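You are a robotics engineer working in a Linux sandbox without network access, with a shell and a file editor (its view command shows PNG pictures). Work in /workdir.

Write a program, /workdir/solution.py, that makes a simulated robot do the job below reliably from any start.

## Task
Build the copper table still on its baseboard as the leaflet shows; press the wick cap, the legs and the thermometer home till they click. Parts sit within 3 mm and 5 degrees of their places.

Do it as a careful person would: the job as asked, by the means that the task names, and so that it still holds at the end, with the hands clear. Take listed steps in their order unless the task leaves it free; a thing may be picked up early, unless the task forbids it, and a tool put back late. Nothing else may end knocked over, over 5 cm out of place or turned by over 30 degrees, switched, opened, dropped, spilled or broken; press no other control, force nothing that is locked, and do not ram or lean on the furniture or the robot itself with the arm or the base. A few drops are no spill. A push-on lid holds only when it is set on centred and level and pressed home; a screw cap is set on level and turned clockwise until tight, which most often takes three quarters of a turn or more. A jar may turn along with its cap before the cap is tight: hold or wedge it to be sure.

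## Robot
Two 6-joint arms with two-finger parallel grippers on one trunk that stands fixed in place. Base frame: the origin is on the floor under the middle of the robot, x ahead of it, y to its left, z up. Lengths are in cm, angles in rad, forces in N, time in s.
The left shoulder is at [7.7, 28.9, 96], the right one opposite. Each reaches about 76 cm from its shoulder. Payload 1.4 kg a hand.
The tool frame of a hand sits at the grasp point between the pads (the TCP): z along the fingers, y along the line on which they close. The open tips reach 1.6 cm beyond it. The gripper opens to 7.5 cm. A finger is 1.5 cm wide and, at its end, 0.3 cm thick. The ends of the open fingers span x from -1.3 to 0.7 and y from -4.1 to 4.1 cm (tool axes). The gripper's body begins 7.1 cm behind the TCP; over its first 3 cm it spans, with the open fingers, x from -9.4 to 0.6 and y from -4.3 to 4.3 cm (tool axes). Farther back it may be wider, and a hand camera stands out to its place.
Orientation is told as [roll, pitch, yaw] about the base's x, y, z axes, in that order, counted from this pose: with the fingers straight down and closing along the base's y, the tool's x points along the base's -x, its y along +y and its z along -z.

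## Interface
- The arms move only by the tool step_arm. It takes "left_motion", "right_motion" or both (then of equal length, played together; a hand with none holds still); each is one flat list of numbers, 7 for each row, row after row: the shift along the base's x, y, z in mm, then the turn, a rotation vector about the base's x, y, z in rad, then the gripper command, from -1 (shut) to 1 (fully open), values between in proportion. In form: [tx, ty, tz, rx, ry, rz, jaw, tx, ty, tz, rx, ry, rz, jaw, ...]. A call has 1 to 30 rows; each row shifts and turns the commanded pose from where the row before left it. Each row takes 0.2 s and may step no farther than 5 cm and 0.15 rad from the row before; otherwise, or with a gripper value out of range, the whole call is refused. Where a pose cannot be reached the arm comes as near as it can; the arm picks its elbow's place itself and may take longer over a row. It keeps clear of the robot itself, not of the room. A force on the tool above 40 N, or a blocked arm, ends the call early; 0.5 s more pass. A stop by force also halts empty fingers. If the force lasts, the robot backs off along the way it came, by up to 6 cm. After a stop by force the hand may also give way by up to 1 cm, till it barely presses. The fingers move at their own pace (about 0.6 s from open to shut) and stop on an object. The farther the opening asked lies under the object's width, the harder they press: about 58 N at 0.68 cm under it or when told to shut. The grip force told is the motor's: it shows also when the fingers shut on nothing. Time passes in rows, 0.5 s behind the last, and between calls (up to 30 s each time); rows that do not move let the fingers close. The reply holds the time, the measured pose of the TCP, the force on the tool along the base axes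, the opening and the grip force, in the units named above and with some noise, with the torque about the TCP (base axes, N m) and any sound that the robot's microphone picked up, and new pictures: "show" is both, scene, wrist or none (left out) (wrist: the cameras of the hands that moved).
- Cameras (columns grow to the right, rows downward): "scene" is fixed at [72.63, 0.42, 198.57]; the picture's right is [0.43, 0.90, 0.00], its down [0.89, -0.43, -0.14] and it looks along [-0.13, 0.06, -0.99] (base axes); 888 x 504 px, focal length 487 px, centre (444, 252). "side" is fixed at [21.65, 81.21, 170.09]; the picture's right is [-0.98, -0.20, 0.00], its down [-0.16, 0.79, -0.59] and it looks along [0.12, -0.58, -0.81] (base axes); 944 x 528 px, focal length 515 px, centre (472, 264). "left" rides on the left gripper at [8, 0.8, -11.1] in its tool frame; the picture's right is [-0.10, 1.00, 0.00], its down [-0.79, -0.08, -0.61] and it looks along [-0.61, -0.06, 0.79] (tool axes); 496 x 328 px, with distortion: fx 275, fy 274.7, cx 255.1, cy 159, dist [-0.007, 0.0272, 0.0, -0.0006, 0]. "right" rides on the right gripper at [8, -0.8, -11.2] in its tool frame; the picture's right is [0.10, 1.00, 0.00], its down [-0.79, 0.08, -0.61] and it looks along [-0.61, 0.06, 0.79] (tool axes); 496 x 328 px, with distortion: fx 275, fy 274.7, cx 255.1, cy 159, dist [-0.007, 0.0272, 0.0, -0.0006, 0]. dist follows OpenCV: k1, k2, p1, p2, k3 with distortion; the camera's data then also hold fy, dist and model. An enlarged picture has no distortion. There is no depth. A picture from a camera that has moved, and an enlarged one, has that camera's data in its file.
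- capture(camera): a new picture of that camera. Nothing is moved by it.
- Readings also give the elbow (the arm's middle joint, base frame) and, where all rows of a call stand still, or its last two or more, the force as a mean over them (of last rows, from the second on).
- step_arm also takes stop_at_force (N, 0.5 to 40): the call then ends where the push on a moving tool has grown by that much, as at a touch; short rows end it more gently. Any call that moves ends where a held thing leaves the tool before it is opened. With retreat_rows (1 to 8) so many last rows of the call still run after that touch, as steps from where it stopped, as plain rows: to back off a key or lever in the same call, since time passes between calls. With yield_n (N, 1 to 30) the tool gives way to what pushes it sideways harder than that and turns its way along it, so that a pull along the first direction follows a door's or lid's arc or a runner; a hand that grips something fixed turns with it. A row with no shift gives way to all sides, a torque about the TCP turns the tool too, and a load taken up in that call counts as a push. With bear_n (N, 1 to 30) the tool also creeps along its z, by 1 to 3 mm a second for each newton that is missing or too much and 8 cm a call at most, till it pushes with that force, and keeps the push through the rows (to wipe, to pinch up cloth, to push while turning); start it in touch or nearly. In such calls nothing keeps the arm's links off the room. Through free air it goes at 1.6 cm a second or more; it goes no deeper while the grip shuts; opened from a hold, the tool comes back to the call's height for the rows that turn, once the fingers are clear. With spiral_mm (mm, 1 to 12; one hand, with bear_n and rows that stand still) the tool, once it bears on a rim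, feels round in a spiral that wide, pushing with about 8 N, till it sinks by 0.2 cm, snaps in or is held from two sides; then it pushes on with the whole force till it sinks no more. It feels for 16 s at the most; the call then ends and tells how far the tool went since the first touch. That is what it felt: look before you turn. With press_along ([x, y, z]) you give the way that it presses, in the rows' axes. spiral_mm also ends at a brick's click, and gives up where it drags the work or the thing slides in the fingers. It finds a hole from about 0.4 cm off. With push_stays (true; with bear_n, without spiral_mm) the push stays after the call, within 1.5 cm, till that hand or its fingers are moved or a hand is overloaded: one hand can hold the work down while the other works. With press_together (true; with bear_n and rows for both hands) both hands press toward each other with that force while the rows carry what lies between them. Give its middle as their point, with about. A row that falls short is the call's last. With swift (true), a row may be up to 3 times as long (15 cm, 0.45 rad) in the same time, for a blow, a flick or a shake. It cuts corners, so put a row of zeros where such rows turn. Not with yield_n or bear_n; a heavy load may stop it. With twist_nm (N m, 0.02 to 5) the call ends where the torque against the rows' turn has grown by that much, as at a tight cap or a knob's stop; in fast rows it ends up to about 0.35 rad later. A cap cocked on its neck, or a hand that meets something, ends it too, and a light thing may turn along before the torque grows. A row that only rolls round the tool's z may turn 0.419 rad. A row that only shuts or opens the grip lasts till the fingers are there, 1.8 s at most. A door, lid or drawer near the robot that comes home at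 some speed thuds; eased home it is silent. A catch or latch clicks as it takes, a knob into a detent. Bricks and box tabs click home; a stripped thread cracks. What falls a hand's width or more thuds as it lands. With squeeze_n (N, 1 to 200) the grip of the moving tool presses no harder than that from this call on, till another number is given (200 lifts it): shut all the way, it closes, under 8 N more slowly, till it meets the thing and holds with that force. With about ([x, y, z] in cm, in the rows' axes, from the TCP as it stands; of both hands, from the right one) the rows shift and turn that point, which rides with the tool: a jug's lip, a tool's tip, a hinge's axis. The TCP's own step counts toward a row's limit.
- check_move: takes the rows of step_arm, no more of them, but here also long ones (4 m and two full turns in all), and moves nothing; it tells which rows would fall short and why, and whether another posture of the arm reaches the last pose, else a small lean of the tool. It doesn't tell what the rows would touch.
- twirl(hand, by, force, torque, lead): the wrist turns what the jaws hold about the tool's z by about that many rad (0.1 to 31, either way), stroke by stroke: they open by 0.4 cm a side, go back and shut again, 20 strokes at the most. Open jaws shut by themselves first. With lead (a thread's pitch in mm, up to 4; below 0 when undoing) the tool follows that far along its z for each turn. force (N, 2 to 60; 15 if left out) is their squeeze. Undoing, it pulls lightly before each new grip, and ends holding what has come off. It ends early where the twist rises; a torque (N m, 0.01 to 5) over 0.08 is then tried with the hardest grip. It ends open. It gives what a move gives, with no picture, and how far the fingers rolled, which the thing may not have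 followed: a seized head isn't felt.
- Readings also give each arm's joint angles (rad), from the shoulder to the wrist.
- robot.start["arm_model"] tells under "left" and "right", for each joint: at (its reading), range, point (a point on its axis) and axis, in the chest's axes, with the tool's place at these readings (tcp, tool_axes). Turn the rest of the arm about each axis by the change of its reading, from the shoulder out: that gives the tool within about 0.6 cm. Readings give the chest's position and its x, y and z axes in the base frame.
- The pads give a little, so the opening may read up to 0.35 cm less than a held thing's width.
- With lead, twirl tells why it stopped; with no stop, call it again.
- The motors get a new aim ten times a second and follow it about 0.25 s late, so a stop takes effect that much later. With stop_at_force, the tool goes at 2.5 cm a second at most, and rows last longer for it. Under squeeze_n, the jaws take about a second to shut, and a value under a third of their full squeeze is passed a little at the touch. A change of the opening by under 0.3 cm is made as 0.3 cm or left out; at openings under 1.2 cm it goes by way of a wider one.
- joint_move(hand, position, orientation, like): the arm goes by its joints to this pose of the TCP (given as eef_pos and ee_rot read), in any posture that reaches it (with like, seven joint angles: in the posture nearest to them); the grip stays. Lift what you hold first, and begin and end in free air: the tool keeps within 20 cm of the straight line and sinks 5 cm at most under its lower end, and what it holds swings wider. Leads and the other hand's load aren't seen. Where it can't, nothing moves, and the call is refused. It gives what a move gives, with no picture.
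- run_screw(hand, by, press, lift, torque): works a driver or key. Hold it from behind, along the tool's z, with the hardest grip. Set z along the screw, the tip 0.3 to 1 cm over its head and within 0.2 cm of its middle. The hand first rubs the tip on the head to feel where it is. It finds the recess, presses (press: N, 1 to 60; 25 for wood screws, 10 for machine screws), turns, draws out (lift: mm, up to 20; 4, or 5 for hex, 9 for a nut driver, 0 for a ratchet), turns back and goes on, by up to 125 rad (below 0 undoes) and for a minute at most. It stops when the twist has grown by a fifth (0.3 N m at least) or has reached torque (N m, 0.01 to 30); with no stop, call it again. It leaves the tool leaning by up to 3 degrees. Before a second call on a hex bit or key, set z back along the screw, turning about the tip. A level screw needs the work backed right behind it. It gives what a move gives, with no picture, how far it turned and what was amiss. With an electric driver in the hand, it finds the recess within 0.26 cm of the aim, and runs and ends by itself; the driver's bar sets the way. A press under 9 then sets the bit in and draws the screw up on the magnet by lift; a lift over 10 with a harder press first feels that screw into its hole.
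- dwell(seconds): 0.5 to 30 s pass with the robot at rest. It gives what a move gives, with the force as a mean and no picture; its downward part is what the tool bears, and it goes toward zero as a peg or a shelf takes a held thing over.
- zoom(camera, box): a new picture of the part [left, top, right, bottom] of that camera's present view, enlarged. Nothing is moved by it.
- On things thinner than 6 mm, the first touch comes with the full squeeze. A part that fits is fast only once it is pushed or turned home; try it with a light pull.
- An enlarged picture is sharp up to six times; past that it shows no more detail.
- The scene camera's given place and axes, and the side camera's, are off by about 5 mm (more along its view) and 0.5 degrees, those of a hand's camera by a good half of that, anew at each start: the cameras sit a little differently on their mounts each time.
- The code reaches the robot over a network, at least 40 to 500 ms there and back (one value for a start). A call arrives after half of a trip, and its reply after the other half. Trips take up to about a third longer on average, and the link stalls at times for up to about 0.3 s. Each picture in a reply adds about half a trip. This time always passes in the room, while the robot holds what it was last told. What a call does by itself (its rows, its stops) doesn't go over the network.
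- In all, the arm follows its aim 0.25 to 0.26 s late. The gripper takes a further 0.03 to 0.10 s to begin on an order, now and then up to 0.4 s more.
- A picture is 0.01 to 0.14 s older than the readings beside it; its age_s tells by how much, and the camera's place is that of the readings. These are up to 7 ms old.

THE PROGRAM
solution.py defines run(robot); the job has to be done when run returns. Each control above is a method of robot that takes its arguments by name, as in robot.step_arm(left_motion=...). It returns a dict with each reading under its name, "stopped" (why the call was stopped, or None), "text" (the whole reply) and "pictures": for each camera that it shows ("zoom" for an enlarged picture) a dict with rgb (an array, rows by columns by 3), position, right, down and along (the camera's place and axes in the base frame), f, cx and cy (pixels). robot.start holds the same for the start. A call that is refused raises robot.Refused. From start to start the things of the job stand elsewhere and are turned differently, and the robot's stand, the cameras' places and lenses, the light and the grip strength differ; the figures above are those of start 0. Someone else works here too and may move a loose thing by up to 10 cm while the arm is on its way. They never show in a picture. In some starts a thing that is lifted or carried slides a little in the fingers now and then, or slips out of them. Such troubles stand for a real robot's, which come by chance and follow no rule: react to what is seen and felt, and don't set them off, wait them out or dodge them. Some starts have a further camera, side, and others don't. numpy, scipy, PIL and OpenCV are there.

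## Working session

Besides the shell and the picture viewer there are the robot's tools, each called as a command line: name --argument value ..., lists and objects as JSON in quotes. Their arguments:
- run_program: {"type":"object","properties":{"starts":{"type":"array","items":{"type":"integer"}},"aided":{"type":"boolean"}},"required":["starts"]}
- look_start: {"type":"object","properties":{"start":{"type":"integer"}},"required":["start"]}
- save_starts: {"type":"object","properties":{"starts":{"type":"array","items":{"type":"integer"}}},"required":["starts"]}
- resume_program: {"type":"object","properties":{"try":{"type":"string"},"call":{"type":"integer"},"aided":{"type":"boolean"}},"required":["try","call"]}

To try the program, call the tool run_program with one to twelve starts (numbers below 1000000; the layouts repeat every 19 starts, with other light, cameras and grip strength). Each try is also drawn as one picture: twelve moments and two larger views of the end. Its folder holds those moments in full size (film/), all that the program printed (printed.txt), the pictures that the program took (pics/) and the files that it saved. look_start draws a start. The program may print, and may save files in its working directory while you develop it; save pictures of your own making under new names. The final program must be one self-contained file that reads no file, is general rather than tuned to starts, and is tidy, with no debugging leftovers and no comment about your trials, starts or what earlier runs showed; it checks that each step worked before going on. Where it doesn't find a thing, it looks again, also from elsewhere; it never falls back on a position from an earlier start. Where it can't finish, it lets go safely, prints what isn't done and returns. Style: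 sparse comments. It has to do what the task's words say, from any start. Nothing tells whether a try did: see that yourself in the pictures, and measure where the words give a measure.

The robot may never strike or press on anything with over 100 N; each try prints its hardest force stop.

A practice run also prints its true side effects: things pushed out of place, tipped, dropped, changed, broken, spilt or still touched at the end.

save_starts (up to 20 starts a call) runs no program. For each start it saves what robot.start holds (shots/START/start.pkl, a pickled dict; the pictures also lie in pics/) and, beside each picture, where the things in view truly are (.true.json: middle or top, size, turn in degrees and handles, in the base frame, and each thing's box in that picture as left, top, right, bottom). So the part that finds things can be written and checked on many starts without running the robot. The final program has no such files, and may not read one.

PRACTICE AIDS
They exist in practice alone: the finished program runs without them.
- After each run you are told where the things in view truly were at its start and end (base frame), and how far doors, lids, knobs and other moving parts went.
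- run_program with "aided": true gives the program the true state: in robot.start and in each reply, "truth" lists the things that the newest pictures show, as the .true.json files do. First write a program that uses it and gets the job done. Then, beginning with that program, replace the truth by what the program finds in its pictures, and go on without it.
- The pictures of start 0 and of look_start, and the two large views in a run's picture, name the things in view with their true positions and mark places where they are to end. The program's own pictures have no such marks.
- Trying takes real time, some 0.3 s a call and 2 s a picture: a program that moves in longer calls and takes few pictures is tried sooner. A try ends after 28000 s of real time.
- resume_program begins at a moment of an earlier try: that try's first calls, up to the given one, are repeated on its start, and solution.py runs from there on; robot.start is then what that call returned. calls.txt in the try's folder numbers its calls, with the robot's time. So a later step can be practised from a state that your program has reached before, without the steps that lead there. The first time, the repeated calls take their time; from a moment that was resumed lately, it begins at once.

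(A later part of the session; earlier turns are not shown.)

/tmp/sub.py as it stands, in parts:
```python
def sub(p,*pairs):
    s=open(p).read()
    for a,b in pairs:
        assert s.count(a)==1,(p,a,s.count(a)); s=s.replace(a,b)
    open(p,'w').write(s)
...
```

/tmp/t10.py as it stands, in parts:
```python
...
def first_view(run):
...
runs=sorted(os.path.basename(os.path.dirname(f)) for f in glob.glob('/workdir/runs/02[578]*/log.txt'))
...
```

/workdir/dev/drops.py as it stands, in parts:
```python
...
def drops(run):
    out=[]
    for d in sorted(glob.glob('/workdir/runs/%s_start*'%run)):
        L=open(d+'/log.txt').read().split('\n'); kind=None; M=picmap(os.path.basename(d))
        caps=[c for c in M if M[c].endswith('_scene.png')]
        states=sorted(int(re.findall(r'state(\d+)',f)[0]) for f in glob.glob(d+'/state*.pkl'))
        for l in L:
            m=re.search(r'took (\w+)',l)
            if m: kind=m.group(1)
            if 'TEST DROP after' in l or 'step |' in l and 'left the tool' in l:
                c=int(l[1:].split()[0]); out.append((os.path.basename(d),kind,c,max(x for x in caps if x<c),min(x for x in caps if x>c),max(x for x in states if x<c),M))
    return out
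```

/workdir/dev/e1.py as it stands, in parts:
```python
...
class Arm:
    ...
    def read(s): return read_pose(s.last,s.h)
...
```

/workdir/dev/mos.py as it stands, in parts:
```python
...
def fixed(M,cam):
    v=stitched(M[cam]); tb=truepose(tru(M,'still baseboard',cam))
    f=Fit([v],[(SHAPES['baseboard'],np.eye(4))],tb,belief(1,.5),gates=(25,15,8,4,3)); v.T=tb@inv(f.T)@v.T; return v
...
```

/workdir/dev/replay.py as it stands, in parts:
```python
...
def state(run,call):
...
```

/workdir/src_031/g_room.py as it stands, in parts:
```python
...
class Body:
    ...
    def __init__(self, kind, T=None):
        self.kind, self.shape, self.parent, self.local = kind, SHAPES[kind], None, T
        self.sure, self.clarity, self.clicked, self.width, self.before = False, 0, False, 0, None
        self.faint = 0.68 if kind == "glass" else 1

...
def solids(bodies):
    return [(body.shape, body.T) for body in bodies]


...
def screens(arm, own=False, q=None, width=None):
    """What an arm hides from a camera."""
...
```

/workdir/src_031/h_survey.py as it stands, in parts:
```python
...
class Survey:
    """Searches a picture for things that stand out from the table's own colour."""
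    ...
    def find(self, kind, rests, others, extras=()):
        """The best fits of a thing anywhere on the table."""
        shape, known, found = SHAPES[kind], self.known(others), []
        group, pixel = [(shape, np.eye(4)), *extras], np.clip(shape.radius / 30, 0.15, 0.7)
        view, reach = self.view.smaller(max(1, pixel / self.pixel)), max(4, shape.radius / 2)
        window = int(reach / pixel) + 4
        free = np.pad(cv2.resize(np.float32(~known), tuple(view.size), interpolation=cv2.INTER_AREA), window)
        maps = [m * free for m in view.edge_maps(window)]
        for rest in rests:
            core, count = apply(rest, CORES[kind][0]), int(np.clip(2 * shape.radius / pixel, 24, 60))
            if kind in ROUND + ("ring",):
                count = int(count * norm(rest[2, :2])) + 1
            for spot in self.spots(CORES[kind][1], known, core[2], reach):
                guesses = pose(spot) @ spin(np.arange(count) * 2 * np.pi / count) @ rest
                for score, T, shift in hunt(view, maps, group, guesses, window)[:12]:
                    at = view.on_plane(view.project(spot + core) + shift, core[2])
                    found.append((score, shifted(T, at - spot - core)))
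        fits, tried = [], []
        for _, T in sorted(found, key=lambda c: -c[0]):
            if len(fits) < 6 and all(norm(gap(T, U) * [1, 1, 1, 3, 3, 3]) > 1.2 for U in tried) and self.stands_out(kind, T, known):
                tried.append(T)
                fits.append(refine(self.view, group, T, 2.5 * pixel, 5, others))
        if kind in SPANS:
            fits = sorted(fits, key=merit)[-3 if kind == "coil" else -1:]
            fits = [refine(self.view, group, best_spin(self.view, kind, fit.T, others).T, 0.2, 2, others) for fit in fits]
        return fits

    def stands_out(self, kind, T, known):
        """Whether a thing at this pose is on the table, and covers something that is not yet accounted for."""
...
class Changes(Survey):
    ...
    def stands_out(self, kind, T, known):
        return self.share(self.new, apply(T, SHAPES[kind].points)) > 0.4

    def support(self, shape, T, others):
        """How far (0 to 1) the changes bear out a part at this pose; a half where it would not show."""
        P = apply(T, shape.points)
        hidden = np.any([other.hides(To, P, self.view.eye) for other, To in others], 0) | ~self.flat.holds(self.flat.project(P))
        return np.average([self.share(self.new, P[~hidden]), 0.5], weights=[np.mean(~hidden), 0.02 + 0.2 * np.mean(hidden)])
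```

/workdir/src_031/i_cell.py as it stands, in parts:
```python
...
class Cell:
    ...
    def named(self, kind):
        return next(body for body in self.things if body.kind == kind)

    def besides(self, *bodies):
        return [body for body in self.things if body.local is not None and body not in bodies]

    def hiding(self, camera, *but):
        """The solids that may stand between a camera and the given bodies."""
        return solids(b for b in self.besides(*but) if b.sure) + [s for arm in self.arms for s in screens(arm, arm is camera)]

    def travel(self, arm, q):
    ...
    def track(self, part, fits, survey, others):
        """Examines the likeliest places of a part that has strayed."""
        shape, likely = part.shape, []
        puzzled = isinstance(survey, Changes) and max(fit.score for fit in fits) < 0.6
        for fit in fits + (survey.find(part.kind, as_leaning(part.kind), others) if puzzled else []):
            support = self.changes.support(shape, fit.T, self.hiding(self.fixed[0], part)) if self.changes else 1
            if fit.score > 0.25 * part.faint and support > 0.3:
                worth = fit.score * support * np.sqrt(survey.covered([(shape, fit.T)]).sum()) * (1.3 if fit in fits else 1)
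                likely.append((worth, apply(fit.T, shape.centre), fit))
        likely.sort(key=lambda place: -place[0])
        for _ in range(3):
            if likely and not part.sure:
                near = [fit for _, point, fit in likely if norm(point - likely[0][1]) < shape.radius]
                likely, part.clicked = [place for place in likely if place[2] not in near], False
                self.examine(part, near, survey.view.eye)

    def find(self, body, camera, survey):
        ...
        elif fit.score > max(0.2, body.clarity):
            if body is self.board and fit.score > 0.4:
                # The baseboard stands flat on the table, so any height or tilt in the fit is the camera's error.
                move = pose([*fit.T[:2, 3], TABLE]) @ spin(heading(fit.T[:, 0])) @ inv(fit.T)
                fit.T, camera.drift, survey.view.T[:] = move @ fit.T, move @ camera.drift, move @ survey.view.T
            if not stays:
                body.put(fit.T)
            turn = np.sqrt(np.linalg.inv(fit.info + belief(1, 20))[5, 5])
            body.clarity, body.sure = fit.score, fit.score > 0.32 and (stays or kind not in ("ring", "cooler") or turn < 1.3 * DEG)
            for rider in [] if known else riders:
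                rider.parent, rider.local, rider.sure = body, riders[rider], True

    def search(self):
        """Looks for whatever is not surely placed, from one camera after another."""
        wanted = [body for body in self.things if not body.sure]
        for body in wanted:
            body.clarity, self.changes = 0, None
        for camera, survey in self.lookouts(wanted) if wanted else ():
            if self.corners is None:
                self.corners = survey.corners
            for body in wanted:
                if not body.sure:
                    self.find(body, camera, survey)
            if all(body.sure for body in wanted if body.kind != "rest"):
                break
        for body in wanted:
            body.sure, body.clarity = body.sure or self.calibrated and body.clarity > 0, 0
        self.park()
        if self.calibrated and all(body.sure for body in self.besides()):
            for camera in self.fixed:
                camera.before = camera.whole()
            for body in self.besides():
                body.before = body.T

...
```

```bash
cd /workdir; python3 - <<'EOF'
import glob,re,collections
d=collections.defaultdict(list)
for f in glob.glob('runs/0[23][0-9]_start*/log.txt'):
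    if int(f.split('/')[1][:3])<22: continue
    seen=set()
    for l in open(f):
        if 'STEP' in l: break
        m=re.search(r'find (\w+) (\w+) \w+ (sure|UNSURE) ([\d.]+)',l)
        if m and m[3]=='sure': d[m[1]].append(float(m[4]))
for k,v in d.items(): print(k,len(v),sorted(v)[:10])
EOF
```

```text
leaflet 32 [0.52, 0.54, 0.63, 0.64, 0.65, 0.66, 0.68, 0.68, 0.7, 0.7]
baseboard 32 [0.53, 0.6, 0.6, 0.62, 0.64, 0.64, 0.65, 0.66, 0.66, 0.67]
block 32 [0.5, 0.53, 0.56, 0.56, 0.56, 0.57, 0.57, 0.57, 0.58, 0.58]
ring 32 [0.49, 0.54, 0.55, 0.56, 0.57, 0.58, 0.6, 0.6, 0.6, 0.6]
boiler 31 [0.49, 0.51, 0.54, 0.54, 0.54, 0.54, 0.55, 0.55, 0.57, 0.58]
head 32 [0.55, 0.56, 0.58, 0.59, 0.59, 0.59, 0.59, 0.6, 0.61, 0.61]
sieve 32 [0.52, 0.54, 0.54, 0.55, 0.57, 0.58, 0.58, 0.58, 0.59, 0.61]
burner 31 [0.51, 0.52, 0.52, 0.56, 0.56, 0.58, 0.58, 0.58, 0.59, 0.6]
cap 32 [0.65, 0.7, 0.7, 0.7, 0.72, 0.72, 0.73, 0.74, 0.74, 0.74]
coil 32 [0.37, 0.45, 0.54, 0.54, 0.56, 0.57, 0.57, 0.57, 0.58, 0.59]
thermometer 32 [0.32, 0.34, 0.35, 0.36, 0.37, 0.38, 0.41, 0.42, 0.42, 0.43]
glass 31 [0.33, 0.36, 0.36, 0.36, 0.38, 0.38, 0.39, 0.4, 0.41, 0.41]
rest 29 [0.34, 0.35, 0.37, 0.42, 0.42, 0.43, 0.45, 0.45, 0.46, 0.46]
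cooler 27 [0.53, 0.53, 0.57, 0.57, 0.58, 0.59, 0.59, 0.59, 0.6, 0.6]
```

```bash
cd /workdir; python3 - <<'EOF'
exec(open('/workdir/dev/sub.py').read())
sub('src/i_cell.py',
('''        return solids(b for b in self.besides(*but) if b.sure) + [s for arm in self.arms for s in screens(arm, arm is camera)]
''','''        placed = solids(b for b in self.besides(*but) if b.sure or b.clarity > 0.45)
        return placed + [s for arm in self.arms for s in screens(arm, arm is camera)]
'''),
('''            support = self.changes.support(shape, fit.T, self.hiding(self.fixed[0], part)) if self.changes else 1
''','''            support = self.changes.support(shape, fit.T, self.hiding(self.fixed[0], part)) if trusted else 1
'''),
('''        shape, likely = part.shape, []
''','''        shape, likely, trusted = part.shape, [], self.changes and part.missed % 2 == 0
'''),
('''            body.clarity, body.sure = fit.score, fit.score > 0.32 and (stays or kind not in ("ring", "cooler") or turn < 1.3 * DEG)
''','''            plain = (kind not in KIT or fit.score > 0.4 * body.faint) and (kind not in ("ring", "cooler") or turn < 1.3 * DEG)
            body.clarity, body.sure = fit.score, fit.score > 0.32 and (stays or plain)
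'''),
('''            body.sure, body.clarity = body.sure or self.calibrated and body.clarity > 0, 0
''','''            body.sure, body.clarity = body.sure or self.calibrated and body.clarity > 0, 0
            body.missed = (body.missed + 1) * (self.calibrated and not body.sure)
'''))
sub('src/g_room.py',('''        self.sure, self.clarity, self.clicked, self.width, self.before = False, 0, False, 0, None
''','''        self.sure, self.clarity, self.missed, self.clicked, self.width, self.before = False, 0, 0, False, 0, None
'''))
sub('src/h_survey.py',('''            if len(fits) < 6 and all(norm(gap(T, U) * [1, 1, 1, 3, 3, 3]) > 1.2 for U in tried) and self.stands_out(kind, T, known):
                tried.append(T)
''','''            fresh = (norm(gap(T, U) * [1, 1, 1, 3, 3, 3]) > 1.2 if len(fits) < 6 else norm((T - U)[:3, 3]) > 2 * reach for U in tried)
            if len(fits) < 9 and all(fresh) and self.stands_out(kind, T, known):
                tried.append(T)
'''))
EOF
cat > /tmp/t32.py <<'EOF'
import sys; part=int(sys.argv[1]); runs=sys.argv[2:]; sys.argv=['x','0']
src=open('/tmp/t10.py').read().split("runs=sorted")[0]; p_=part; exec(src); part=p_
for run in runs[part::2]:
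    t=time.time()
    j,cam,v=first_view(run); j.hiding=lambda camera,*but: solids(b for b in j.besides(*but) if b.sure or b.clarity>0.45); sv=Survey(v); out=[]
    sts=sorted(int(re.findall(r'state(\d+)',f)[0]) for f in glob.glob('/workdir/runs/%s/state*.pkl'%run)); old=state(run,sts[0])
    for b in j.things:
        if not b.sure:
            j.find(b,cam,sv); o=old.named(b.kind); out.append('%s %.2f%s d%.1f'%(b.kind[:4],b.clarity,'' if b.sure else '?',norm((b.centre-o.centre)[:2]) if b.local is not None and o.local is not None else 99))
    print(run,'; '.join(out),'%.0fs'%(time.time()-t),j.named('thermometer').local is not None and j.named('thermometer').centre,flush=True)
EOF
for p in 0 1; do python3 /tmp/t32.py $p 030_start84 030_start80 030_start81 030_start83 029_start74 028_start68 030_start86 030_start87 > /tmp/o$p.txt 2>&1 & done; wait; cat /tmp/o0.txt /tmp/o1.txt
```

```text
030_start84 leaf 0.75 d0.0; base 0.74 d0.0; bloc 0.68 d0.0; ring 0.73 d0.0; boil 0.60 d0.0; head 0.60 d0.0; cool 0.68? d0.0; siev 0.63 d0.1; burn 0.68 d0.0; cap 0.73 d0.0; coil 0.00? d99.0; ther 0.41 d23.9; glas 0.33 d0.0; rest 0.46 d0.0 91s [ 56.29 -35.99  75.86]
030_start81 leaf 0.78 d0.0; base 0.84 d0.0; bloc 0.67 d0.0; ring 0.74 d0.0; boil 0.72 d0.0; head 0.67 d0.0; cool 0.60 d0.0; siev 0.71 d0.0; burn 0.74 d0.0; cap 0.77 d0.0; coil 0.66 d0.0; ther 0.49 d0.0; glas 0.49 d0.0; rest 0.37 d0.0 104s [ 23.17 -23.61  75.8 ]
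029_start74 leaf 0.68 d0.0; base 0.66 d0.0; bloc 0.62 d0.3; ring 0.65 d0.2; boil 0.75 d0.1; head 0.65 d0.2; cool 0.64 d0.3; siev 0.79 d0.1; burn 0.71 d0.1; cap 0.72 d0.1; coil 0.60 d0.3; ther 0.54 d0.5; glas 0.46 d0.3; rest 0.28? d0.2 104s [ 61.89 -19.08  75.79]
030_start86 leaf 0.82 d0.0; base 0.75 d0.0; bloc 0.62 d0.0; ring 0.76 d0.0; boil 0.64 d0.0; head 0.58 d0.0; cool 0.57? d0.0; siev 0.58 d0.0; burn 0.69 d0.0; cap 0.74 d0.0; coil 0.62 d0.0; ther 0.53 d0.0; glas 0.31? d0.4; rest 0.30? d85.3 81s [ 58.48 -20.78  75.73]
030_start80 leaf 0.78 d0.0; base 0.60 d0.0; bloc 0.56 d0.0; ring 0.49 d0.0; boil 0.51 d0.0; head 0.56 d0.0; cool 0.59 d0.0; siev 0.54 d0.0; burn 0.63 d0.0; cap 0.65 d0.0; coil 0.45 d0.0; ther 0.32? d0.0; glas 0.31? d0.1; rest 0.56 d0.0 103s [ 57.31 -22.52  76.18]
030_start83 leaf 0.79 d0.0; base 0.72 d0.0; bloc 0.56 d0.0; ring 0.67 d0.0; boil 0.63 d0.0; head 0.69 d0.0; cool 0.64 d0.0; siev 0.73 d0.0; burn 0.61 d0.0; cap 0.82 d0.0; coil 0.72 d0.0; ther 0.51 d0.0; glas 0.55 d0.0; rest 0.47 d0.0 106s [ 69.55 -34.19  75.81]
028_start68 leaf 0.92 d0.0; base 0.79 d0.1; bloc 0.67 d0.0; ring 0.72 d0.1; boil 0.70 d0.1; head 0.72 d0.1; cool 0.65 d0.0; siev 0.69 d0.2; burn 0.62 d0.0; cap 0.83 d0.0; coil 0.55 d0.0; ther 0.45 d0.1; glas 0.52 d0.0; rest 0.54 d0.1 159s [ 74.39 -32.81  75.8 ]
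030_start87 leaf 0.82 d0.0; base 0.67 d0.0; bloc 0.58 d0.0; ring 0.55 d0.0; boil 0.57 d0.0; head 0.62 d0.0; cool 0.59 d0.0; siev 0.61 d0.0; burn 0.63 d0.0; cap 0.72 d0.0; coil 0.57 d0.0; ther 0.38? d0.0; glas 0.40 d0.0; rest 0.42 d0.0 88s [ 74.05 -34.47  75.77]
```

```bash
cd /workdir; grep -n "find" runs/030_start86/log.txt | head -40; grep -n "find rest\|find ring" runs/029_start7[2-9]/log.txt runs/030_start8[0-7]/log.txt | cut -c1-140
```

```text
2:[12 8s]   find leaflet scene Survey sure 0.82 [72.42  5.14 87.03  1.  ]
3:[12 8s]   find baseboard scene Survey sure 0.75 [41.11  9.71 78.54  1.  ]
4:[12 8s]   find block scene Survey sure 0.62 [ 49.66 -22.04  75.09   1.  ]
5:[12 8s]   find ring scene Survey sure 0.76 [53.43 41.43 75.58  1.  ]
6:[12 8s]   find boiler scene Survey sure 0.64 [37.31 56.52 78.56  1.  ]
7:[12 8s]   find head scene Survey sure 0.58 [ 29.24 -16.15  78.56   1.  ]
8:[12 8s]   find cooler scene Survey UNSURE 0.57 [25.12  3.79 77.77  1.  ]
9:[12 8s]   find sieve scene Survey sure 0.58 [36.87 36.95 76.86  1.  ]
10:[12 8s]   find burner scene Survey sure 0.68 [23.95 19.37 75.76  1.  ]
11:[12 8s]   find cap scene Survey sure 0.74 [26.73 26.04 75.3   1.  ]
12:[12 8s]   find coil scene Survey sure 0.62 [ 43.16 -25.46  76.58   0.12]
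13:[12 8s]   find thermometer scene Survey sure 0.53 [ 58.48 -20.79  75.72  -0.01]
14:[12 8s]   find glass scene Survey UNSURE 0.3 [54.33 -3.47 76.29  1.  ]
15:[12 8s]   find rest scene Survey UNSURE 0.3 [53.38 41.53 74.83  1.  ]
17:[23 8s]   find cooler side Survey UNSURE 0.57 [25.12  3.79 77.77  1.  ]
18:[23 8s]   find glass side Survey UNSURE 0.3 [54.33 -3.47 76.29  1.  ]
19:[23 8s]   find rest side Survey sure 0.35 [-31.15  30.36  74.92   1.  ]
41:[70 202s]   find cooler scene Survey sure 0 [25.48  4.4  77.94  1.  ]
45:[73 243s]   find glass scene Survey sure 0 [54.85 -2.24 76.34  1.  ]
46:[73 243s]   find rest scene Survey sure 0.34 [52.99 42.7  74.82  1.  ]
runs/029_start72/log.txt:5:[12 8s]   find ring scene Survey sure 0.65 [41.96 28.54 75.63  1.  ]
runs/029_start72/log.txt:15:[12 8s]   find rest scene Survey UNSURE 0.28 [41.92 28.58 74.89  1.  ]
runs/029_start72/log.txt:33:[63 129s]   find rest scene Survey UNSURE 0.3 [41.92 29.19 74.89  1.  ]
runs/029_start73/log.txt:5:[12 7s]   find ring scene Survey sure 0.57 [53.79 39.16 75.73  1.  ]
runs/029_start73/log.txt:15:[12 7s]   find rest scene Survey sure 0.43 [53.79 39.14 74.89  1.  ]
runs/029_start74/log.txt:5:[12 7s]   find ring scene Survey sure 0.58 [64.56 35.53 75.41  1.  ]
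runs/029_start74/log.txt:15:[12 7s]   find rest scene Survey UNSURE 0.3 [64.47 35.59 74.85  1.  ]
runs/029_start74/log.txt:33:[56 105s]   find rest scene Survey UNSURE 0.3 [62.   37.37 74.84  1.  ]
runs/029_start75/log.txt:5:[12 8s]   find ring scene Survey sure 0.66 [54.53 30.06 76.14  1.  ]
runs/029_start75/log.txt:15:[12 8s]   find rest scene Survey sure 0.51 [54.57 30.14 74.93  1.  ]
runs/029_start76/log.txt:5:[12 8s]   find ring scene Survey sure 0.68 [44.58 39.7  75.91  1.  ]
runs/029_start76/log.txt:15:[12 8s]   find rest scene Survey sure 0.47 [44.59 39.71 74.9   1.  ]
runs/029_start77/log.txt:5:[12 7s]   find ring scene Survey sure 0.67 [65.06 38.69 75.91  1.  ]
runs/029_start77/log.txt:15:[12 7s]   find rest scene Survey sure 0.62 [65.06 38.65 74.91  1.  ]
runs/029_start78/log.txt:5:[12 8s]   find ring scene Survey sure 0.65 [52.42 24.65 75.9   1.  ]
runs/029_start78/log.txt:15:[12 8s]   find rest scene Survey sure 0.47 [52.44 24.63 74.9   1.  ]
runs/029_start79/log.txt:5:[12 7s]   find ring scene Survey sure 0.65 [52.85 38.15 75.89  1.  ]
runs/029_start79/log.txt:15:[12 7s]   find rest scene Survey sure 0.49 [52.84 38.23 74.92  1.  ]
runs/030_start80/log.txt:5:[12 8s]   find ring scene Survey sure 0.49 [49.56 30.96 75.86  1.  ]
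runs/030_start80/log.txt:15:[12 8s]   find rest scene Survey sure 0.56 [49.55 30.98 74.9   1.  ]
runs/030_start81/log.txt:5:[12 8s]   find ring scene Survey sure 0.74 [49.99 27.87 75.66  1.  ]
runs/030_start81/log.txt:15:[12 8s]   find rest scene Survey sure 0.37 [50.03 27.93 74.9   1.  ]
runs/030_start82/log.txt:5:[12 8s]   find ring scene Survey sure 0.73 [54.4  39.36 75.57  1.  ]
runs/030_start82/log.txt:15:[12 8s]   find rest scene Survey sure 0.34 [54.26 39.42 74.83  1.  ]
runs/030_start83/log.txt:5:[12 8s]   find ring scene Survey sure 0.67 [54.96 33.62 75.85  1.  ]
runs/030_start83/log.txt:15:[12 8s]   find rest scene Survey sure 0.47 [54.91 33.67 74.9   1.  ]
runs/030_start84/log.txt:5:[12 8s]   find ring scene Survey sure 0.73 [48.87 36.44 75.81  1.  ]
runs/030_start84/log.txt:15:[12 8s]   find rest scene Survey sure 0.46 [48.82 36.47 74.92  1.  ]
runs/030_start85/log.txt:5:[12 7s]   find ring scene Survey sure 0.6 [57.22 29.78 75.84  1.  ]
runs/030_start85/log.txt:15:[12 7s]   find rest scene Survey sure 0.47 [57.16 29.77 74.87  1.  ]
runs/030_start86/log.txt:5:[12 8s]   find ring scene Survey sure 0.76 [53.43 41.43 75.58  1.  ]
runs/030_start86/log.txt:15:[12 8s]   find rest scene Survey UNSURE 0.3 [53.38 41.53 74.83  1.  ]
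runs/030_start86/log.txt:19:[23 8s]   find rest side Survey sure 0.35 [-31.15  30.36  74.92   1.  ]
runs/030_start86/log.txt:46:[73 243s]   find rest scene Survey sure 0.34 [52.99 42.7  74.82  1.  ]
runs/030_start87/log.txt:5:[12 8s]   find ring scene Survey sure 0.55 [50.13 28.05 75.68  1.  ]
runs/030_start87/log.txt:15:[12 8s]   find rest scene Survey sure 0.42 [50.12 28.01 74.88  1.  ]
```

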